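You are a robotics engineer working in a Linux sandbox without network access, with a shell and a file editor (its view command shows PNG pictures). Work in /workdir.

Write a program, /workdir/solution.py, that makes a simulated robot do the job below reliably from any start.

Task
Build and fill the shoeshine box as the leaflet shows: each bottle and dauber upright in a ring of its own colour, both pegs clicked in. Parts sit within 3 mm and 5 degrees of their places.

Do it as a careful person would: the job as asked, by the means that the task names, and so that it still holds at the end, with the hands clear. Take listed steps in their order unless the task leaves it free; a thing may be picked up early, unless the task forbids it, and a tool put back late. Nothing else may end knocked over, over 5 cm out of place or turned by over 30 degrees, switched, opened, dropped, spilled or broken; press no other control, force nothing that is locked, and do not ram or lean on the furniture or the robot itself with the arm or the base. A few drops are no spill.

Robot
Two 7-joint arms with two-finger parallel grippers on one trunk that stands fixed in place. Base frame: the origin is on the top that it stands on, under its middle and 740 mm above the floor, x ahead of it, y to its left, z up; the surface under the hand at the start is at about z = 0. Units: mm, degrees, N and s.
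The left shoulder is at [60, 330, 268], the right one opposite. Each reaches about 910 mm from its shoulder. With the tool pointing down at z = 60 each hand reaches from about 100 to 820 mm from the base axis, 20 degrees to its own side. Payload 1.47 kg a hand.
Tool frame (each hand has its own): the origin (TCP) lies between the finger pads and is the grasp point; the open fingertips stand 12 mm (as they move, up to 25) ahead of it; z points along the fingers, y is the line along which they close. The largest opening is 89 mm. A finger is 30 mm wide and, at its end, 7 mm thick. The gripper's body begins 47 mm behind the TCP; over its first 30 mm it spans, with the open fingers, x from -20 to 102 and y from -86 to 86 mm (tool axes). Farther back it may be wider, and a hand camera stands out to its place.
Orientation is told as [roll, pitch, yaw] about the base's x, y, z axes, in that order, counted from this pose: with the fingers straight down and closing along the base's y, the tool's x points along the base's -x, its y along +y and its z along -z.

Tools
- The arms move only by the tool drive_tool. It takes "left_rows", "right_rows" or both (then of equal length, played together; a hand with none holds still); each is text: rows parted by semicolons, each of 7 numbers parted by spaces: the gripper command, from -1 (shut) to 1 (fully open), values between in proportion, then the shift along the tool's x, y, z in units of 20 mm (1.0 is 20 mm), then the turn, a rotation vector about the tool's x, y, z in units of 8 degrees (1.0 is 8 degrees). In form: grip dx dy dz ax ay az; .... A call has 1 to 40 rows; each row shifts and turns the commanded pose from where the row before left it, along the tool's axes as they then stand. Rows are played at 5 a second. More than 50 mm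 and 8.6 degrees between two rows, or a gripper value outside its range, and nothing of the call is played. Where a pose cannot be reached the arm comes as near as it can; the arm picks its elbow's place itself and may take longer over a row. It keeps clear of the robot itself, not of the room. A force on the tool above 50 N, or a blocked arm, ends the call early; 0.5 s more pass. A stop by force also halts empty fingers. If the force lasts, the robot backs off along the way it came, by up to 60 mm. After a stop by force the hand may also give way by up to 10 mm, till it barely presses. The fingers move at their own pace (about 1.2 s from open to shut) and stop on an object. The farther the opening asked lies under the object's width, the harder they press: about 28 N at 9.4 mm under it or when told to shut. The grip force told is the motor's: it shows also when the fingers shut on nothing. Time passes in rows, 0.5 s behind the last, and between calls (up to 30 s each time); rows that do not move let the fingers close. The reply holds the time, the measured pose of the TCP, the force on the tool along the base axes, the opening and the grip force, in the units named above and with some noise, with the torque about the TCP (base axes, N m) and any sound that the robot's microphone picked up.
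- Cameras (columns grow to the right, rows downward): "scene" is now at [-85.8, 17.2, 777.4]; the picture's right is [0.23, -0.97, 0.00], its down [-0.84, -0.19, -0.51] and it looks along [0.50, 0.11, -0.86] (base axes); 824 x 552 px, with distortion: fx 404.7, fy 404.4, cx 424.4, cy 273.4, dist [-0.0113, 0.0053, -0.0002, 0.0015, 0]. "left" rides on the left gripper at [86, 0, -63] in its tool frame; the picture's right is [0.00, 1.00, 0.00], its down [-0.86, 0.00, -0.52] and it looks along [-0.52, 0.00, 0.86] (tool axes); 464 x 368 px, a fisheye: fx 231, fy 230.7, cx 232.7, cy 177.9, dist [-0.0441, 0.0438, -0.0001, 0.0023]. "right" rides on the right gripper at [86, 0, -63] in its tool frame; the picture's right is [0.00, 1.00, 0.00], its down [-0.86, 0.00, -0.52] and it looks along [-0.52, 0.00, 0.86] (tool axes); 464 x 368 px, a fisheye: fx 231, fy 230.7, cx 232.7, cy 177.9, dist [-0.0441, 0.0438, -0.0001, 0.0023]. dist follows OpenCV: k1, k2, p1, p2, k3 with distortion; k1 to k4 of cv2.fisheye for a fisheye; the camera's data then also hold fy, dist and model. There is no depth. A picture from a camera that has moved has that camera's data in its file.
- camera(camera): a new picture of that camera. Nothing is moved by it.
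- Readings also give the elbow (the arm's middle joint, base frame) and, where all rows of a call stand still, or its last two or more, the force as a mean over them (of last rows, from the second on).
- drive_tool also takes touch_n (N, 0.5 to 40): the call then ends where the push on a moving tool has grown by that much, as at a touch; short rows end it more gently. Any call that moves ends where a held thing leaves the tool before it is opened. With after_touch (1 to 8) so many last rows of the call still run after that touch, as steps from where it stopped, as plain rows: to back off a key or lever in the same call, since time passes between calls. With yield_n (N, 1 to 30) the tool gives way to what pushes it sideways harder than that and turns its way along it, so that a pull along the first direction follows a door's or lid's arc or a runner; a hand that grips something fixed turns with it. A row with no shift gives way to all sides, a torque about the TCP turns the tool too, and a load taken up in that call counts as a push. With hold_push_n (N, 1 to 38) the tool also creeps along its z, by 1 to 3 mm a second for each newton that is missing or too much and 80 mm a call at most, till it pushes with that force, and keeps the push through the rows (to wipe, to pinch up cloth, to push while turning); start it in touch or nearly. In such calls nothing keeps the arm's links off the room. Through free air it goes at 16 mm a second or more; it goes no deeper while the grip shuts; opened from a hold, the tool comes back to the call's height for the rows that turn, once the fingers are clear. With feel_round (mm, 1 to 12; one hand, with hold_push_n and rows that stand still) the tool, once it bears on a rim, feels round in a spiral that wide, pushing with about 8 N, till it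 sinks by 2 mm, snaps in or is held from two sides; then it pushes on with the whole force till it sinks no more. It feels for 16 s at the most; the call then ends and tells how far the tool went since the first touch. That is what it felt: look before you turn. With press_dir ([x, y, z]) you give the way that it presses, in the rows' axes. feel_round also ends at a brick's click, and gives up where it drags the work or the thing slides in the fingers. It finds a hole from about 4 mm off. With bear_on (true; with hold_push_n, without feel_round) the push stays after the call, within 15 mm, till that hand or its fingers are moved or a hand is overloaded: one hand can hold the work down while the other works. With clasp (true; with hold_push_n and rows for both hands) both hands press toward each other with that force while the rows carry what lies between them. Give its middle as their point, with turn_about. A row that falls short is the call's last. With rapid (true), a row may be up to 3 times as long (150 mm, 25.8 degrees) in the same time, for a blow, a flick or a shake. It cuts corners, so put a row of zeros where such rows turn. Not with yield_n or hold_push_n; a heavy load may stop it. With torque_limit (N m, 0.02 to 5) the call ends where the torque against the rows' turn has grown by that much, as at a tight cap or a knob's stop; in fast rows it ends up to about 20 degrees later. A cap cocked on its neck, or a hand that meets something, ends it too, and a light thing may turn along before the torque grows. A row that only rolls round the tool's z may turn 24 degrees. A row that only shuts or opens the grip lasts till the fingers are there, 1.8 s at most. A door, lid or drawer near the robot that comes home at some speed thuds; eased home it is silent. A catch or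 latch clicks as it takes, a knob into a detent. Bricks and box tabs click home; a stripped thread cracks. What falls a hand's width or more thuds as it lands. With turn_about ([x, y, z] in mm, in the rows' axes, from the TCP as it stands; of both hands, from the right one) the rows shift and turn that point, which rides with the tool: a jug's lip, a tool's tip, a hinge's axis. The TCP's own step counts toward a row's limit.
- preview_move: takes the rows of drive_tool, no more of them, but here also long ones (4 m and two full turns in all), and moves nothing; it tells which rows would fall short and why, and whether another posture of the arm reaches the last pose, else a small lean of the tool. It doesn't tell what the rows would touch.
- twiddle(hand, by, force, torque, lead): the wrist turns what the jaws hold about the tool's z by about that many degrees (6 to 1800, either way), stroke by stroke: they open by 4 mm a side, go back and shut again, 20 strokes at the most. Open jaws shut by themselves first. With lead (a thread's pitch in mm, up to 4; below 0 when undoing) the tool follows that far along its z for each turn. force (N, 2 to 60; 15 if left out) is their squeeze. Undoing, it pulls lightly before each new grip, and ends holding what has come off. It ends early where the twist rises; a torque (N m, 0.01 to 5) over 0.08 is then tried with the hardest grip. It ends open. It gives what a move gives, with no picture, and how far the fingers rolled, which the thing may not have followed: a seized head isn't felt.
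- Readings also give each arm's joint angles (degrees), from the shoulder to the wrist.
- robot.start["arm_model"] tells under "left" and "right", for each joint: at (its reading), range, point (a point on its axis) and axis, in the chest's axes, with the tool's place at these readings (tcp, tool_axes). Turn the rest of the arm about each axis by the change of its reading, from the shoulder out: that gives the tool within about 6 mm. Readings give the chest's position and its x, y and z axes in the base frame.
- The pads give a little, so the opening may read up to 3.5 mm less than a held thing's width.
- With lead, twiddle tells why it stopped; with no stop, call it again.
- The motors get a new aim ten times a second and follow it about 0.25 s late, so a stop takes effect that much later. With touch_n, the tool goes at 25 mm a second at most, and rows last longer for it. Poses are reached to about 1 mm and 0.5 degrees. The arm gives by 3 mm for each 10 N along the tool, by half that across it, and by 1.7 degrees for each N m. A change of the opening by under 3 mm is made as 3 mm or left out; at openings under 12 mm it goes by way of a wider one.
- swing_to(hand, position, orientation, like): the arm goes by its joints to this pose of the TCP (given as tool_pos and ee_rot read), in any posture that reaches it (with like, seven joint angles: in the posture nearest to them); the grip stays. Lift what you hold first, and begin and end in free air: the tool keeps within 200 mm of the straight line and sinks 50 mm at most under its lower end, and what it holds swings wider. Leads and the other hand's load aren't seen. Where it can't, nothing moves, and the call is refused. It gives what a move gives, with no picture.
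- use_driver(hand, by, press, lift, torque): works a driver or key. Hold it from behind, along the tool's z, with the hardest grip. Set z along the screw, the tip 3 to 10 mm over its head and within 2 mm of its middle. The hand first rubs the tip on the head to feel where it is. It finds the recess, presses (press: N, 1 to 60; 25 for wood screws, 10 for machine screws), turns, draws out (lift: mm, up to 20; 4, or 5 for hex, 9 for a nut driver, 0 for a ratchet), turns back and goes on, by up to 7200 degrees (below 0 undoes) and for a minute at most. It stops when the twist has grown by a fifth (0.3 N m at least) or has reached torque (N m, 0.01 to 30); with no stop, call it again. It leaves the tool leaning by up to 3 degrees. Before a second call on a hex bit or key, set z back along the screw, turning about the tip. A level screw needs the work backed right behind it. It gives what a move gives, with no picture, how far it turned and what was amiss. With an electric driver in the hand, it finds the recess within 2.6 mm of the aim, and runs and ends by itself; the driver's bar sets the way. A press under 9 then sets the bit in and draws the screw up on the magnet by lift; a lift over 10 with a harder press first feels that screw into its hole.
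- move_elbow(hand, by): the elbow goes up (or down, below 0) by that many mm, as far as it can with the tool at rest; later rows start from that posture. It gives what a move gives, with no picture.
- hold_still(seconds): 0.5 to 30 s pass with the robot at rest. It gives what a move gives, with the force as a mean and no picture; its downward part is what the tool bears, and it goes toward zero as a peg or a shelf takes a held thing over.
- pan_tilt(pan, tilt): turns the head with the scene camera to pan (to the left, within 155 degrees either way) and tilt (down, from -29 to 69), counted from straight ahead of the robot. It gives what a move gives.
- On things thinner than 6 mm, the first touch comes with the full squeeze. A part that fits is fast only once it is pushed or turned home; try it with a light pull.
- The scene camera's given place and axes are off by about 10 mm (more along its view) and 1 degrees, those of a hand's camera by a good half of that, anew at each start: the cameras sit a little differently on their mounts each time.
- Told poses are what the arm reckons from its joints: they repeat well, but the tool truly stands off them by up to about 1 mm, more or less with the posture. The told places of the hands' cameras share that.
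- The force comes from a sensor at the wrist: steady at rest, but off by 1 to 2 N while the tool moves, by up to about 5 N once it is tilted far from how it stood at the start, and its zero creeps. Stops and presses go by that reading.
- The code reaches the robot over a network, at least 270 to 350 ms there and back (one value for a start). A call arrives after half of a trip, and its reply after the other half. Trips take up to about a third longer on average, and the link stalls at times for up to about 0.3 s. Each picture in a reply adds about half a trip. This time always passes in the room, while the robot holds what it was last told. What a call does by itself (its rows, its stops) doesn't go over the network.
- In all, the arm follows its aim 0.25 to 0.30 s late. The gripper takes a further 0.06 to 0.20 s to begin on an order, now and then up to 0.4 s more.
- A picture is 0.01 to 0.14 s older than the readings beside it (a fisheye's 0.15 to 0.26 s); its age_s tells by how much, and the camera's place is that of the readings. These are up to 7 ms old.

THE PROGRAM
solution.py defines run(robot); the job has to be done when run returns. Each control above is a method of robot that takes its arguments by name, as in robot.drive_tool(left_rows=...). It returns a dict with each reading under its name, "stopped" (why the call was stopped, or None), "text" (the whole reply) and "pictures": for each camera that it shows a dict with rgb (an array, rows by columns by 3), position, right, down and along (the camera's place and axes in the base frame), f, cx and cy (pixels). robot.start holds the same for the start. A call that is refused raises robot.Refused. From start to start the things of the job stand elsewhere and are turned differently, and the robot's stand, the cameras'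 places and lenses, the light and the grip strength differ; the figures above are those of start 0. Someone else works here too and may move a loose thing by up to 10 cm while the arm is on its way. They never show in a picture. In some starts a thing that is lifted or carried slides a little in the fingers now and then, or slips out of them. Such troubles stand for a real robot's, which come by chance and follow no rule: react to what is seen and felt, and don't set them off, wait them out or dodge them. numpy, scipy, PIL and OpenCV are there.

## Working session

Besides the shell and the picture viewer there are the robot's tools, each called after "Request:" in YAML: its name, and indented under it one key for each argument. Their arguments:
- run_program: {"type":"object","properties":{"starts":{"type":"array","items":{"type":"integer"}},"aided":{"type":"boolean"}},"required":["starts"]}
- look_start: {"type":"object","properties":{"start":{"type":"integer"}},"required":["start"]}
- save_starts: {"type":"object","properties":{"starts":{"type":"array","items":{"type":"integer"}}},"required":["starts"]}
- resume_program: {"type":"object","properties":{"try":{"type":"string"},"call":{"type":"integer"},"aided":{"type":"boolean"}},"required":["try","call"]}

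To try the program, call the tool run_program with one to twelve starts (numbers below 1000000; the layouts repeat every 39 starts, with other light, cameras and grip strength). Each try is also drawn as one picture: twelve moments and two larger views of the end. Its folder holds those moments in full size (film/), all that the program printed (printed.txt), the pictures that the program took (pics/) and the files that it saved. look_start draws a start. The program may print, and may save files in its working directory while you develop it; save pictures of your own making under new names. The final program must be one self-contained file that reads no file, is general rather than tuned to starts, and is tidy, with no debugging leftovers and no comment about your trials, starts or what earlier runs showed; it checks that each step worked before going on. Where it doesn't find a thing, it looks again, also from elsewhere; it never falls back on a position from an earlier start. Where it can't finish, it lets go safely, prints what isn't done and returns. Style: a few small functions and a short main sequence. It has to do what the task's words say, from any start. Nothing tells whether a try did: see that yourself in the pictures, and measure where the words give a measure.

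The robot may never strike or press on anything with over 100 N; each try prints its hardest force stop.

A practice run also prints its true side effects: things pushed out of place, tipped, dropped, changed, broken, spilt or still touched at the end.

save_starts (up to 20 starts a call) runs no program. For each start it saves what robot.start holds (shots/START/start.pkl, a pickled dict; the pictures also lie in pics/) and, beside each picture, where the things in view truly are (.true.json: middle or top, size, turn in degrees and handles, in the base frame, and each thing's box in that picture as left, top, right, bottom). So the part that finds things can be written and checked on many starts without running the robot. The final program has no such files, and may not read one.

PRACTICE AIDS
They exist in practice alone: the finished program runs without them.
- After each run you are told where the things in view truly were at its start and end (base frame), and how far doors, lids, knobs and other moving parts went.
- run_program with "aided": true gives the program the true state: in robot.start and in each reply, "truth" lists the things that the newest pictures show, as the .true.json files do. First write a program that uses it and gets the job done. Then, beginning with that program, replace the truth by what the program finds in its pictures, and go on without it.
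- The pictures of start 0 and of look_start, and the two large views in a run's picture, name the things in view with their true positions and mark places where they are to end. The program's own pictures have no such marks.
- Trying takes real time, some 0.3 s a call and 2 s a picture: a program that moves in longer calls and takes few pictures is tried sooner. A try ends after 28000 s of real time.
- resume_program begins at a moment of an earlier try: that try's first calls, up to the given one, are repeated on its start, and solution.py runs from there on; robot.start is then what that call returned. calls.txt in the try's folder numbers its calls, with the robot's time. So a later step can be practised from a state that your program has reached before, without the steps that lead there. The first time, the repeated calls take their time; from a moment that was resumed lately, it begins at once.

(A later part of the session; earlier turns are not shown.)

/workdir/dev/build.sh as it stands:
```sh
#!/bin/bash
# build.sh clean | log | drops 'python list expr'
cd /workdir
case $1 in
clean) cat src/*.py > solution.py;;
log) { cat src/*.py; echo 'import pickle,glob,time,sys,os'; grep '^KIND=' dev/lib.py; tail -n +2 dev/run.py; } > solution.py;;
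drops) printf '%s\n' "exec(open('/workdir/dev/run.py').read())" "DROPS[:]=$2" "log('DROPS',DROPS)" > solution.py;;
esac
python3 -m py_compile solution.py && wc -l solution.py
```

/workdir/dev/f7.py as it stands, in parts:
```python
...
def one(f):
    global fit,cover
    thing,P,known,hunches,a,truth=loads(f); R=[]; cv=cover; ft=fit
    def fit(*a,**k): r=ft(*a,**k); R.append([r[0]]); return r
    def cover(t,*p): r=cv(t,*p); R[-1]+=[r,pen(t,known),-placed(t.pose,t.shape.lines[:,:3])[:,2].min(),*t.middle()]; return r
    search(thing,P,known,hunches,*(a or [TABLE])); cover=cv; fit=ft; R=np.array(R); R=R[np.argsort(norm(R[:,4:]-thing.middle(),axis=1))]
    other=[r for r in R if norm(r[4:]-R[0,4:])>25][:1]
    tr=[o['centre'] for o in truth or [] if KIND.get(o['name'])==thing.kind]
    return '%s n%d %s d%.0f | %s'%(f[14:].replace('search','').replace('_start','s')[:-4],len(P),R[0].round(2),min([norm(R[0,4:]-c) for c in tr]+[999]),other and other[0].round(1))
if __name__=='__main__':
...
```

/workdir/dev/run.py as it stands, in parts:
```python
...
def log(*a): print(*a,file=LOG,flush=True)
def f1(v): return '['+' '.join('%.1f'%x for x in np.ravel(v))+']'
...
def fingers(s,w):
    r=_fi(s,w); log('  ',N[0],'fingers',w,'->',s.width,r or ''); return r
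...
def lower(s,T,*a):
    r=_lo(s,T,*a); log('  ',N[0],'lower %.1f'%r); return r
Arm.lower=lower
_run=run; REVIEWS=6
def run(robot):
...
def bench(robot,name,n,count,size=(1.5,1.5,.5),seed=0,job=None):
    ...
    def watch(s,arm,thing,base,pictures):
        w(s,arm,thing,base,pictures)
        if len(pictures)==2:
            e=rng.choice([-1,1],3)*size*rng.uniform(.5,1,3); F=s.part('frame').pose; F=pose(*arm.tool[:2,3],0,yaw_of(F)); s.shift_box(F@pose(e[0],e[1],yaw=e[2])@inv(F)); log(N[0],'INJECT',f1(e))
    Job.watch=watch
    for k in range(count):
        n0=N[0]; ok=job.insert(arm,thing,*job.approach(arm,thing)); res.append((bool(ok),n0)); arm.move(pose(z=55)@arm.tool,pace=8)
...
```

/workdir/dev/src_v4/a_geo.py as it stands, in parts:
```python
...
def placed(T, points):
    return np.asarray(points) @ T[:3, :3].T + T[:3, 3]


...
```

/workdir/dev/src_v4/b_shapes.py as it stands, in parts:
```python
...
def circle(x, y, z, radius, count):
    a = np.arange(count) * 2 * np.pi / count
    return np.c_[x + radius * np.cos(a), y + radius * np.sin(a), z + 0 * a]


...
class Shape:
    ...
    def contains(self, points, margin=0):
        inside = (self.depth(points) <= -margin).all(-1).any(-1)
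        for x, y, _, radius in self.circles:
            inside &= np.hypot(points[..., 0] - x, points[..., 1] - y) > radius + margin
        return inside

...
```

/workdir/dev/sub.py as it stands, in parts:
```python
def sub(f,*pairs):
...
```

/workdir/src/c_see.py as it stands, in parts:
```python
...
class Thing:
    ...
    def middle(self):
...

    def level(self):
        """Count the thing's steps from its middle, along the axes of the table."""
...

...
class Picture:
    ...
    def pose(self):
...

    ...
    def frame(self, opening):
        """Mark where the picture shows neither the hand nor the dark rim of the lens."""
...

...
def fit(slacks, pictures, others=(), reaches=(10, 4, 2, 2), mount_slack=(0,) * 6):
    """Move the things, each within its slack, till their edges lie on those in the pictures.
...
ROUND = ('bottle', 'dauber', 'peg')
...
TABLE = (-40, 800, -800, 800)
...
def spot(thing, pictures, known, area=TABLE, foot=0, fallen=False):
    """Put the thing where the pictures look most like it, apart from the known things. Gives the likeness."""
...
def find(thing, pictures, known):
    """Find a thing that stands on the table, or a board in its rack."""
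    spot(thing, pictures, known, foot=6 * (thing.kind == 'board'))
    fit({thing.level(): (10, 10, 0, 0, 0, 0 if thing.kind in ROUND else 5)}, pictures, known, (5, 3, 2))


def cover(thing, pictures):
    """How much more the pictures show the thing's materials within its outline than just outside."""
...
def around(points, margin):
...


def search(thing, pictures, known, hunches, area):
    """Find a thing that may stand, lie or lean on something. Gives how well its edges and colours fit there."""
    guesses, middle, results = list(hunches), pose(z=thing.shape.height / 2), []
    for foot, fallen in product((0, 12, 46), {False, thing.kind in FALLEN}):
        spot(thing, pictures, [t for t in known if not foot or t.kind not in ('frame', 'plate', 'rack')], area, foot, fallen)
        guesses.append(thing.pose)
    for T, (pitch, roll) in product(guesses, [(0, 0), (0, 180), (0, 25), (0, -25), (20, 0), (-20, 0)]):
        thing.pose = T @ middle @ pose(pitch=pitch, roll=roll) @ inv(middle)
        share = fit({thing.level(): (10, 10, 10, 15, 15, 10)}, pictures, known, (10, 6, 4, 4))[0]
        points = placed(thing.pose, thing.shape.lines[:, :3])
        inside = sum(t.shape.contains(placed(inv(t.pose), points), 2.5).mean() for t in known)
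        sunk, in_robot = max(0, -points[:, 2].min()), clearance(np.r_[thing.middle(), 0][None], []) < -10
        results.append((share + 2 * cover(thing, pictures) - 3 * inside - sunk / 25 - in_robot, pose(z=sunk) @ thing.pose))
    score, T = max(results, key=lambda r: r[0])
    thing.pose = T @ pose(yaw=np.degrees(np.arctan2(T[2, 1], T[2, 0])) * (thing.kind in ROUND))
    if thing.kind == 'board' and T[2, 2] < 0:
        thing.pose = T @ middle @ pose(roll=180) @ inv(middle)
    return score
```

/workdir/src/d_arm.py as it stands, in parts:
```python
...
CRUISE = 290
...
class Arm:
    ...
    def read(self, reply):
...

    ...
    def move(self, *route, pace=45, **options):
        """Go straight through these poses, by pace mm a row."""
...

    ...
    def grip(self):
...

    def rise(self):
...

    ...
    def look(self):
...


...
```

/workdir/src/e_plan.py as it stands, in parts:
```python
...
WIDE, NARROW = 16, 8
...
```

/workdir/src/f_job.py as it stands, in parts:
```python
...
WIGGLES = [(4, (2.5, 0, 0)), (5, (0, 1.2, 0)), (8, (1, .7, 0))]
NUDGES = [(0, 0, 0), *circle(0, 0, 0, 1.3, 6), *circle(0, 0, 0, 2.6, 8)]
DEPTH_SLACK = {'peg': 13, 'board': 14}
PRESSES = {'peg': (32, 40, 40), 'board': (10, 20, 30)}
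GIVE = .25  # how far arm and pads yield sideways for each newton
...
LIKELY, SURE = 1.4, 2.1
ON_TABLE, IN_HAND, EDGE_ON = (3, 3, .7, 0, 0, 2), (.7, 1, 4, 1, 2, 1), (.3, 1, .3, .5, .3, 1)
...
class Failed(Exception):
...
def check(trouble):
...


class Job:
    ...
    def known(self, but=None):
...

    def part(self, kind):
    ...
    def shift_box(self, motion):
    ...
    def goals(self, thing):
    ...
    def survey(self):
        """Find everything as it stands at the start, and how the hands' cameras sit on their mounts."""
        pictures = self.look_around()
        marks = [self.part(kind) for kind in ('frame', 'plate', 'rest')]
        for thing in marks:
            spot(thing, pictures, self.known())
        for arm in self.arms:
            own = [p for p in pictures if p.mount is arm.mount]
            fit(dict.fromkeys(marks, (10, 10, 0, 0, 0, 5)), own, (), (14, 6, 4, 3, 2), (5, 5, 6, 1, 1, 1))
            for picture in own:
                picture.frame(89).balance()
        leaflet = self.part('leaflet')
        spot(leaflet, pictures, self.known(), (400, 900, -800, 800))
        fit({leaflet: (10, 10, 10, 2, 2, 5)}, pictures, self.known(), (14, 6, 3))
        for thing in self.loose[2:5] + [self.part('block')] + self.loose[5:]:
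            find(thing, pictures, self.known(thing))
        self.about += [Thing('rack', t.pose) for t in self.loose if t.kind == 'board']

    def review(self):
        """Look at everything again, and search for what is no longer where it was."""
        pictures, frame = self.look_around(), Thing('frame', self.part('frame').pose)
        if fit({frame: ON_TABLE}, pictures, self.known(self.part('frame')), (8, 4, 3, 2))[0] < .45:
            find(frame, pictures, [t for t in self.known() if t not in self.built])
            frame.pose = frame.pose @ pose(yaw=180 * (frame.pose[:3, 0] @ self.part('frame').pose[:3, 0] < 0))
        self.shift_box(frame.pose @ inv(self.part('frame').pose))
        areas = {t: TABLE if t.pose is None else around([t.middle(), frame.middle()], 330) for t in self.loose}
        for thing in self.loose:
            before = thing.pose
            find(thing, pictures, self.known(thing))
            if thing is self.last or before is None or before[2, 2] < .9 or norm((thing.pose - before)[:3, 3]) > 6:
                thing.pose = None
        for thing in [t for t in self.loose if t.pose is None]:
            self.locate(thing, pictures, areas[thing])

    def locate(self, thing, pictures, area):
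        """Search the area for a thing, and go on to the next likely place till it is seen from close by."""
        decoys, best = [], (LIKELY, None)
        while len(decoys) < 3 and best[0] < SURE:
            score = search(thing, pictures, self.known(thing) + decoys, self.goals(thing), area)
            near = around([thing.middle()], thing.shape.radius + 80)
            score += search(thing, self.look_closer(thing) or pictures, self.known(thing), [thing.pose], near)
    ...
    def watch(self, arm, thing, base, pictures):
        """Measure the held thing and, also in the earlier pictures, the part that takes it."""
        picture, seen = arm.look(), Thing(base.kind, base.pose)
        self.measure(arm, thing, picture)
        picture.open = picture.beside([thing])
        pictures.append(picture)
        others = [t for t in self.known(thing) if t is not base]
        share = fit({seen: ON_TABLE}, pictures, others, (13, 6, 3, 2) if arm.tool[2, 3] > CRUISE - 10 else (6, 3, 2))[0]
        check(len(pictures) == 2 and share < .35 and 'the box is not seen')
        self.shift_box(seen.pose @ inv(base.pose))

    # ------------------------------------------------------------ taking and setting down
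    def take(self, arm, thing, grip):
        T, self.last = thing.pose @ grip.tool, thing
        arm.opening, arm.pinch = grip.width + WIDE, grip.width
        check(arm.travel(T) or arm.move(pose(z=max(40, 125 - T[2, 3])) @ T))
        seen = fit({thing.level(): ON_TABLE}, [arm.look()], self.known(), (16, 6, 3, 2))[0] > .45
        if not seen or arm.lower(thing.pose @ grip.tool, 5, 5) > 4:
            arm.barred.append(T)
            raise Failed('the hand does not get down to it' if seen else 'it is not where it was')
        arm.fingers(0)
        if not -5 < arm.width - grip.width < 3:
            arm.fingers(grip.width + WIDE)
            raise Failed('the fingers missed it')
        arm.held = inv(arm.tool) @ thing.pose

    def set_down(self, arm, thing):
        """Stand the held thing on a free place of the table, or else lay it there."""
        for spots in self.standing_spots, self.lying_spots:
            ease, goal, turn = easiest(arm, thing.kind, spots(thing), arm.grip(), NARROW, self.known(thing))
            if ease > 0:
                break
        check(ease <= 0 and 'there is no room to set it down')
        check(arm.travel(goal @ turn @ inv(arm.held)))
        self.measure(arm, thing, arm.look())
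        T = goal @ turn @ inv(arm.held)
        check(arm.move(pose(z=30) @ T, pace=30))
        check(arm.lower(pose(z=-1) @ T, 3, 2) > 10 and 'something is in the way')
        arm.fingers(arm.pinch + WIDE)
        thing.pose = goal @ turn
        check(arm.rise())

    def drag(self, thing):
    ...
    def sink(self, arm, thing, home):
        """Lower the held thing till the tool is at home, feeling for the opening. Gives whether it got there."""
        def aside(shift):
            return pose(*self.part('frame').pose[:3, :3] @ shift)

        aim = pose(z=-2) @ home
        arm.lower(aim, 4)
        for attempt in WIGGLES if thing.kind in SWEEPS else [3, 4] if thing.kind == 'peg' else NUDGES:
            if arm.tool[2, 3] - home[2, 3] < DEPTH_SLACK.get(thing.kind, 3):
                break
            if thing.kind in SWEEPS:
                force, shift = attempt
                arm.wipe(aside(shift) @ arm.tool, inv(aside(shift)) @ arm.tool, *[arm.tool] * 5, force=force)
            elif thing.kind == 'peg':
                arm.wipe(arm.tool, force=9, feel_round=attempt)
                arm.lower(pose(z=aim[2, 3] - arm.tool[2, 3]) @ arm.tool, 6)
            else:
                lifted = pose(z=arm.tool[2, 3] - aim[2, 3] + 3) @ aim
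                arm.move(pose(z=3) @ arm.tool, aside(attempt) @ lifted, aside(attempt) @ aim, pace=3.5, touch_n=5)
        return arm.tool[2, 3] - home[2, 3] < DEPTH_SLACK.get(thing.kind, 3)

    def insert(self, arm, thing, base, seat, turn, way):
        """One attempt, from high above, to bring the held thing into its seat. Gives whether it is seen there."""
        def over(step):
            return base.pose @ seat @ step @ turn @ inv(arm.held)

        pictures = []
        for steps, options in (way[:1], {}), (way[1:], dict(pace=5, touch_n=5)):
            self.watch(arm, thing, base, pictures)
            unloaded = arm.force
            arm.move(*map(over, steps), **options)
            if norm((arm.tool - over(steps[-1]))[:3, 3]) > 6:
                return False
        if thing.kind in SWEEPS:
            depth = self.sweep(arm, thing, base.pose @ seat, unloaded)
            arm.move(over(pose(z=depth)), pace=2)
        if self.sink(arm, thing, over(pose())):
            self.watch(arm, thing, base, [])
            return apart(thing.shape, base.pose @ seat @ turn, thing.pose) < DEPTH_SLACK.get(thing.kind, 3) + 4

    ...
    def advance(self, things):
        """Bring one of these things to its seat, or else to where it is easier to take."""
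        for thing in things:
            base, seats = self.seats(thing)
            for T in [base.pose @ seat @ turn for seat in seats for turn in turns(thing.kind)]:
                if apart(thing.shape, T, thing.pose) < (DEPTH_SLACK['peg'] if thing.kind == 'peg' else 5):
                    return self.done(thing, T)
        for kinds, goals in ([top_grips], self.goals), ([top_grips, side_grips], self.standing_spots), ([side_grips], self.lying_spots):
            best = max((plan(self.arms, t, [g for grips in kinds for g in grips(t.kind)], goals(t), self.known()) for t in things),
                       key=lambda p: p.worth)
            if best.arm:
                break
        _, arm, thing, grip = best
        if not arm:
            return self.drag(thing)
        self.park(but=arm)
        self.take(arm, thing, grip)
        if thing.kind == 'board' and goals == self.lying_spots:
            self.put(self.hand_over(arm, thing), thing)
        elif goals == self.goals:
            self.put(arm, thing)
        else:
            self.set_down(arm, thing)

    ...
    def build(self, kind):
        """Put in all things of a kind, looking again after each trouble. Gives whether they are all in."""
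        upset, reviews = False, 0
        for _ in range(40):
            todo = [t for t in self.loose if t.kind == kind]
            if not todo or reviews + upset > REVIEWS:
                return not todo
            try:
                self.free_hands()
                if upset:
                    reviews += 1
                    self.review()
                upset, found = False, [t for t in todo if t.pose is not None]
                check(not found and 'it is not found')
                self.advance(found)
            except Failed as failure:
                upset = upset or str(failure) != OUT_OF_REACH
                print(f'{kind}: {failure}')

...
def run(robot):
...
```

```bash
cd /workdir && python3 - <<'E'
exec(open('dev/sub.py').read())
sub('src/c_see.py',
'''    """Find a thing that stands on the table, or a board in its rack."""
    spot(thing, pictures, known, foot=6 * (thing.kind == 'board'))
    fit({thing.level(): (10, 10, 0, 0, 0, 0 if thing.kind in ROUND else 5)}, pictures, known, (5, 3, 2))
''','''    """Find a thing that stands on the table, or a board in its rack. Gives whether it is clearly seen there."""
    likeness = spot(thing, pictures, known, foot=6 * (thing.kind == 'board'))
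    share = fit({thing.level(): (10, 10, 0, 0, 0, 0 if thing.kind in ROUND else 5)}, pictures, known, (5, 3, 2))[0]
    return likeness + share + 2 * cover(thing, pictures) > (.75 if thing.kind == 'peg' else 1.25)
''',
'''        inside = sum(t.shape.contains(placed(inv(t.pose), points), 2.5).mean() for t in known)
''','''        bulk = np.vstack([points, .25 * points + .75 * thing.middle()])
        inside = sum(t.shape.contains(placed(inv(t.pose), bulk), 2.5).mean() for t in known)
''','- 3 * inside -','- 4 * inside -')
sub('src/f_job.py',
'''NUDGES = [(0, 0, 0), *circle(0, 0, 0, 1.3, 6), *circle(0, 0, 0, 2.6, 8)]
DEPTH_SLACK = {'peg': 13, 'board': 14}
''','''NUDGES = [*circle(0, 0, 0, 1.3, 6), *circle(0, 0, 0, 2.6, 8), (0, 0, 0)]
LET_GO = {'board': 14, 'plate': 4, 'bottle': 10, 'dauber': 10, 'bar': 4, 'peg': 13, 'rest': 4}  # this far above home at most
''',
'''        for thing in self.loose[2:5] + [self.part('block')] + self.loose[5:]:
            find(thing, pictures, self.known(thing))
        self.about += [Thing('rack', t.pose) for t in self.loose if t.kind == 'board']
''','''        for thing in self.loose[2:5] + [self.part('block')] + self.loose[5:]:
            if not find(thing, pictures, self.known(thing)):
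                thing.pose = None
            elif thing.kind == 'board':
                self.about.append(Thing('rack', thing.pose))
''',
'''        areas = {t: TABLE if t.pose is None else around([t.middle(), frame.middle()], 330) for t in self.loose}
        for thing in self.loose:
            before = thing.pose
            find(thing, pictures, self.known(thing))
            if thing is self.last or before is None or before[2, 2] < .9 or norm((thing.pose - before)[:3, 3]) > 6:
                thing.pose = None
        for thing in [t for t in self.loose if t.pose is None]:
            self.locate(thing, pictures, areas[thing])

    def locate(self, thing, pictures, area):
        """Search the area for a thing, and go on to the next likely place till it is seen from close by."""
        decoys, best = [], (LIKELY, None)
        while len(decoys) < 3 and best[0] < SURE:
            score = search(thing, pictures, self.known(thing) + decoys, self.goals(thing), area)
''','''        hunches = {}
        for thing in self.loose:
            before, seen = thing.pose, find(thing, pictures, self.known(thing))
            if thing is self.last or not seen or before is None or norm((thing.pose - before)[:3, 3]) > 6:
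                hunches[thing], thing.pose = [T for T in (before, thing.pose) if T is not None], None
        for thing in hunches:
            self.locate(thing, pictures, hunches[thing])

    def locate(self, thing, pictures, hunches):
        """Search for a thing, and go on to the next likely place till it is seen from close by."""
        decoys, best = [], (LIKELY, None)
        while len(decoys) < 3 and best[0] < SURE:
            area = TABLE if decoys else around([hunches[0][:3, 3], self.part('frame').middle()], 330)
            score = search(thing, pictures, self.known(thing) + decoys, hunches + self.goals(thing), area)
''',
'''        """Measure the held thing and, also in the earlier pictures, the part that takes it."""
        picture, seen = arm.look(), Thing(base.kind, base.pose)
''','''        """Measure the held thing and, also in the earlier pictures, the part that takes it. Gives whether that is seen."""
        def fitted(reaches):
            seen = Thing(base.kind, base.pose)
            return fit({seen: ON_TABLE}, pictures, others, reaches)[0] - .08 * (len(reaches) > 3), seen.pose

        picture, others = arm.look(), [t for t in self.known(thing) if t is not base]
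''',
'''        others = [t for t in self.known(thing) if t is not base]
        share = fit({seen: ON_TABLE}, pictures, others, (13, 6, 3, 2) if arm.tool[2, 3] > CRUISE - 10 else (6, 3, 2))[0]
        check(len(pictures) == 2 and share < .35 and 'the box is not seen')
        self.shift_box(seen.pose @ inv(base.pose))
''','''        share, T = max(fitted((6, 3, 2)), fitted((13, 6, 3, 2)), key=lambda f: f[0])
        if share > .35:
            self.shift_box(T @ inv(base.pose))
        return share > .35
''',
'''        T, self.last = thing.pose @ grip.tool, thing
''','''        T, again, self.last = thing.pose @ grip.tool, thing is self.last, thing
''',
'''        seen = fit({thing.level(): ON_TABLE}, [arm.look()], self.known(), (16, 6, 3, 2))[0] > .45
        if not seen or arm.lower(thing.pose @ grip.tool, 5, 5) > 4:
            arm.barred.append(T)
            raise Failed('the hand does not get down to it' if seen else 'it is not where it was')
''','''        if fit({thing.level(): ON_TABLE}, [arm.look()], self.known(), (16, 6, 3, 2))[0] < .42:
            thing.pose = T @ inv(grip.tool)
            check(not again and 'it is not seen where it was')
        if arm.lower(thing.pose @ grip.tool, 5, 5) > 4:
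            arm.barred.append(T)
            raise Failed('the hand does not get down to it')
''',
'''        check(arm.move(pose(z=30) @ T, pace=30))
        check(arm.lower(pose(z=-1) @ T, 3, 2) > 10 and 'something is in the way')
        arm.fingers(arm.pinch + WIDE)
        thing.pose = goal @ turn
        check(arm.rise())
''','''        check(arm.move(pose(z=45) @ T, pace=30))
        left, thing.pose = arm.lower(pose(z=-1) @ T, 3, 2), goal @ turn
        check(arm.fingers(arm.pinch + WIDE) or arm.rise() or left > 6 and 'it touched down early')
''',
'''            if arm.tool[2, 3] - home[2, 3] < DEPTH_SLACK.get(thing.kind, 3):''','''            if arm.tool[2, 3] - home[2, 3] < LET_GO[thing.kind]:''',
'''        return arm.tool[2, 3] - home[2, 3] < DEPTH_SLACK.get(thing.kind, 3)''','''        return arm.tool[2, 3] - home[2, 3] < LET_GO[thing.kind]''',
'''        for steps, options in (way[:1], {}), (way[1:], dict(pace=5, touch_n=5)):
            self.watch(arm, thing, base, pictures)
            unloaded = arm.force
            arm.move(*map(over, steps), **options)
''','''        for steps in way[:1], way[1:]:
            check(not self.watch(arm, thing, base, pictures) and len(pictures) == 2 and 'the box is not seen')
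            unloaded = arm.force
            arm.move(*map(over, steps), pace=5, touch_n=5)
''',
'DEPTH_SLACK.get(thing.kind, 3) + 4','LET_GO[thing.kind] + 3',
"DEPTH_SLACK['peg']","LET_GO['peg']",
'''        upset, reviews = False, 0
''','''        upset, reviews = any(t.pose is None for t in self.loose), 0
''')
s=open('dev/run.py').read()
s=s.replace("        w(s,arm,thing,base,pictures)\n","        r=w(s,arm,thing,base,pictures)\n").replace("log(N[0],'INJECT',f1(e))\n","log(N[0],'INJECT',f1(e))\n        return r\n")
open('dev/run.py','w').write(s)
E
python3 dev/v1.py '034_start10*' '034_start97' '033_start73' | cut -c1-150; python3 dev/f7.py '034_start104/search115*' '034_start110/search44*' '034_start101/search4*' '034_start87/search[34]*' '033_start66/search[01]*' '027_start3/search73*' | cut -c1-150; cat dev/ld.py
```

```text
034_start101 fr74/72 pl95/50 re97/64 ba92/73 bo67/24 bo72/37 bo93/39 bo97/15 bo89/17 bo95/47 da88/32 da88/33 da83/14 da94/27 pe80/19 pe40/19 le99/60 b
034_start104 fr83/73 pl100/47 re98/66 ba97/73 bo81/27 bo82/37 bo97/37 bo83/32 bo96/41 bo100/37 da97/29 da99/29 da100/23 da100/20 pe36/19 pe44/20 le99/
/034_start97 fr77/74 pl98/48 re91/57 ba81/71 bo49/31 bo54/38 bo84/33 bo88/36 bo86/38 bo88/44 da93/31 da90/21 da80/22 da92/31 pe36/20 pe20/17 le93/57 b
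/033_start73 fr79/77 pl100/49 re98/66 ba93/66 bo65/26 bo73/26 bo94/34 bo89/37 bo95/40 bo94/43 da100/32 da97/28 da98/28 da94/30 pe56/20 pe16/17 le97/57
034s104/115_board n12 [ 0.7 0.28 7.45 -9.84 350.94 -16.31 36.09] d19 | [ 0.4 -0. 7.3 -48.8 379.2 5.8 55.7]
034s110/443_peg n3 [ 0.7 0.57 0.23 -7.23 509.01 -683.94 28.03] d3 | [ 0.3 0.3 0. -37.2 495.8 -686.5 50.3]
034s101/463_reddauber n12 [ 0.75 -0.03 0. 0.14 440.58 91.59 42.96] d1 | [ 0.2 0.2 0. -12.1 453. 174.8 24.2]
034s101/482_reddauber n12 [ 0.47 0.14 6.94 -0. 437.43 106.24 42.88] d15 | [ 0.3 0. 0. 4.8 445.7 175.3 8.8]
034s87/346_blackdauber n12 [ 0.75 0.36 0. 0.64 179.11 78.68 11.15] d1 | [ 0.3 0.2 0. 9.4 196.3 82. 31.9]
034s87/369_blackdauber n3 [ 0.5 0.25 0. -0.17 179.64 78.96 11.97] d1 | [ 0.2 0.1 0. 7.4 189.7 92.4 36.1]
034s87/413_blackdauber n12 [ 0.74 0.36 0. 0.28 179.34 78.86 11.5 ] d1 | [ 0.3 0.1 0. 0.5 194.2 78.2 43.6]
034s87/436_blackdauber n3 [ 0.45 0.25 0. -0.29 179.51 79.24 12.08] d1 | [ 0.2 0.1 0. 8. 190.2 92.3 35.5]
034s87/436_bluedauber n12 [ 0.72 0.29 0. 0.58 294.42 50.61 11.17] d1 | [ 0.3 0.1 0. 10.9 302.7 60.3 33.1]
034s87/455_bluedauber n3 [ 0.5 0.24 0. -1.09 294.9 50.61 12.78] d1 | [ 0.1 0.1 0. -14.8 305.8 73.2 44.9]
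033s66/079_board n12 [ 0.85 0.46 0.35 2.39 205.6 -332.6 12.29] d2 | [ 0.3 0.3 5.7 7.1 236.5 -343.1 13.5]
033s66/099_board n12 [ 0.85 0.32 1.8 -4.15 290.12 -338.77 29.34] d2 | [ 0.6 0.2 0. -27.2 265. -343.1 42.1]
033s66/119_board n3 [ 0.86 0.4 0.01 -6.33 289.86 -339.06 31.68] d1 | [ 0.6 0.4 0. -34.1 269.5 -341.2 48.7]
033s66/183_board n12 [ 0.76 0.48 0. 0.88 206.32 -332.83 13.94] d2 | [ 0.3 0.3 2.7 -16.7 237. -352.1 27. ]
027s3/730_peg n3 [ 0.78 0.36 2.55 -2.02 178.74 -239.39 15.11] d3 | [ 0.4 0.1 0.9 29.4 166.5 -237.6 -8.7]
exec(open('/workdir/dev/lib.py').read())
def load(run,n):
    d=sorted(glob.glob('/workdir/runs/'+run+'*'))[0]; data,mount,op,ts=pickle.load(open(d+'/fit%03d.pkl'%n,'rb'))
    p=Picture(data,mount); p.open=op; T=[]
    for k,c,b,a,h,s in ts:
        t=Thing(k,a,c); t.hinge,t.before,t.slack=h,b,s; T.append(t)
    return p,T
def on_plane(p,uv,z):
    X=np.r_[p.pose[:2,3],z]
    for _ in range(30):
        u=p.project(X); J=(p.project(X+np.eye(3)[:2])-u).T; d=np.linalg.solve(J,uv-u); X[:2]+=d*min(1,40/norm(d))
    return X
```

```bash
cd /workdir && python3 - <<'E'
exec(open('dev/sub.py').read())
sub('src/f_job.py','''            if thing is self.last or not seen or before is None or norm((thing.pose - before)[:3, 3]) > 6:
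''','''            unmoved = seen and before is not None and before[2, 2] > .9 and norm((thing.pose - before)[:3, 3]) < 6
            if thing is self.last or not unmoved:
''')
sub('dev/f7.py',"    search(thing,P,known,hunches,*(a or [TABLE]));","    S=search(thing,P,known,hunches,*(a or [TABLE]));","return '%s n%d %s","return '%.2f '%S+'%s n%d %s")
E
python3 dev/f7.py '034_start104/search115*' '034_start110/search44*' '033_start66/search[01]*' '027_start3/search7[13]*' | cut -c1-110; dev/build.sh drops "['board','peg']+[['plate','peg'],['bar','board'],['rest','peg'],['board','peg']][int(RNG.integers(4))]"; sed -i 's/REVIEWS=6/REVIEWS=5/' dev/run.py
```

```text
1.19 034s104/115_board n12 [ 0.7 0.28 7.45 -9.84 350.94 -16.31 36.09] d19 | [ 0.4 -0. 7.3 -48.8 379.2 5.8 55.7
1.83 034s110/443_peg n3 [ 0.7 0.57 0.23 -7.23 509.01 -683.94 28.03] d3 | [ 0.3 0.3 0. -37.2 495.8 -686.5 50.3]
1.69 033s66/079_board n12 [ 0.85 0.46 0.35 2.39 205.6 -332.6 12.29] d2 | [ 0.3 0.3 5.7 7.1 236.5 -343.1 13.5]
1.50 033s66/099_board n12 [ 0.85 0.32 1.8 -4.15 290.12 -338.77 29.34] d2 | [ 0.6 0.2 0. -27.2 265. -343.1 42.1
1.67 033s66/119_board n3 [ 0.86 0.4 0.01 -6.33 289.86 -339.06 31.68] d1 | [ 0.6 0.4 0. -34.1 269.5 -341.2 48.7
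1.69 033s66/183_board n12 [ 0.76 0.48 0. 0.88 206.32 -332.83 13.94] d2 | [ 0.3 0.3 2.7 -16.7 237. -352.1 27. ]
1.18 027s3/710_peg n12 [ 0.78 0.2 1.98 0.06 180.06 -239.71 13.76] d2 | [ 0.7 0. 4. 17.5 181.9 -216.3 3.9]
1.47 027s3/730_peg n3 [ 0.78 0.36 2.55 -2.02 178.74 -239.39 15.11] d3 | [ 0.4 0.1 0.9 29.4 166.5 -237.6 -8.7]
3 solution.py
```

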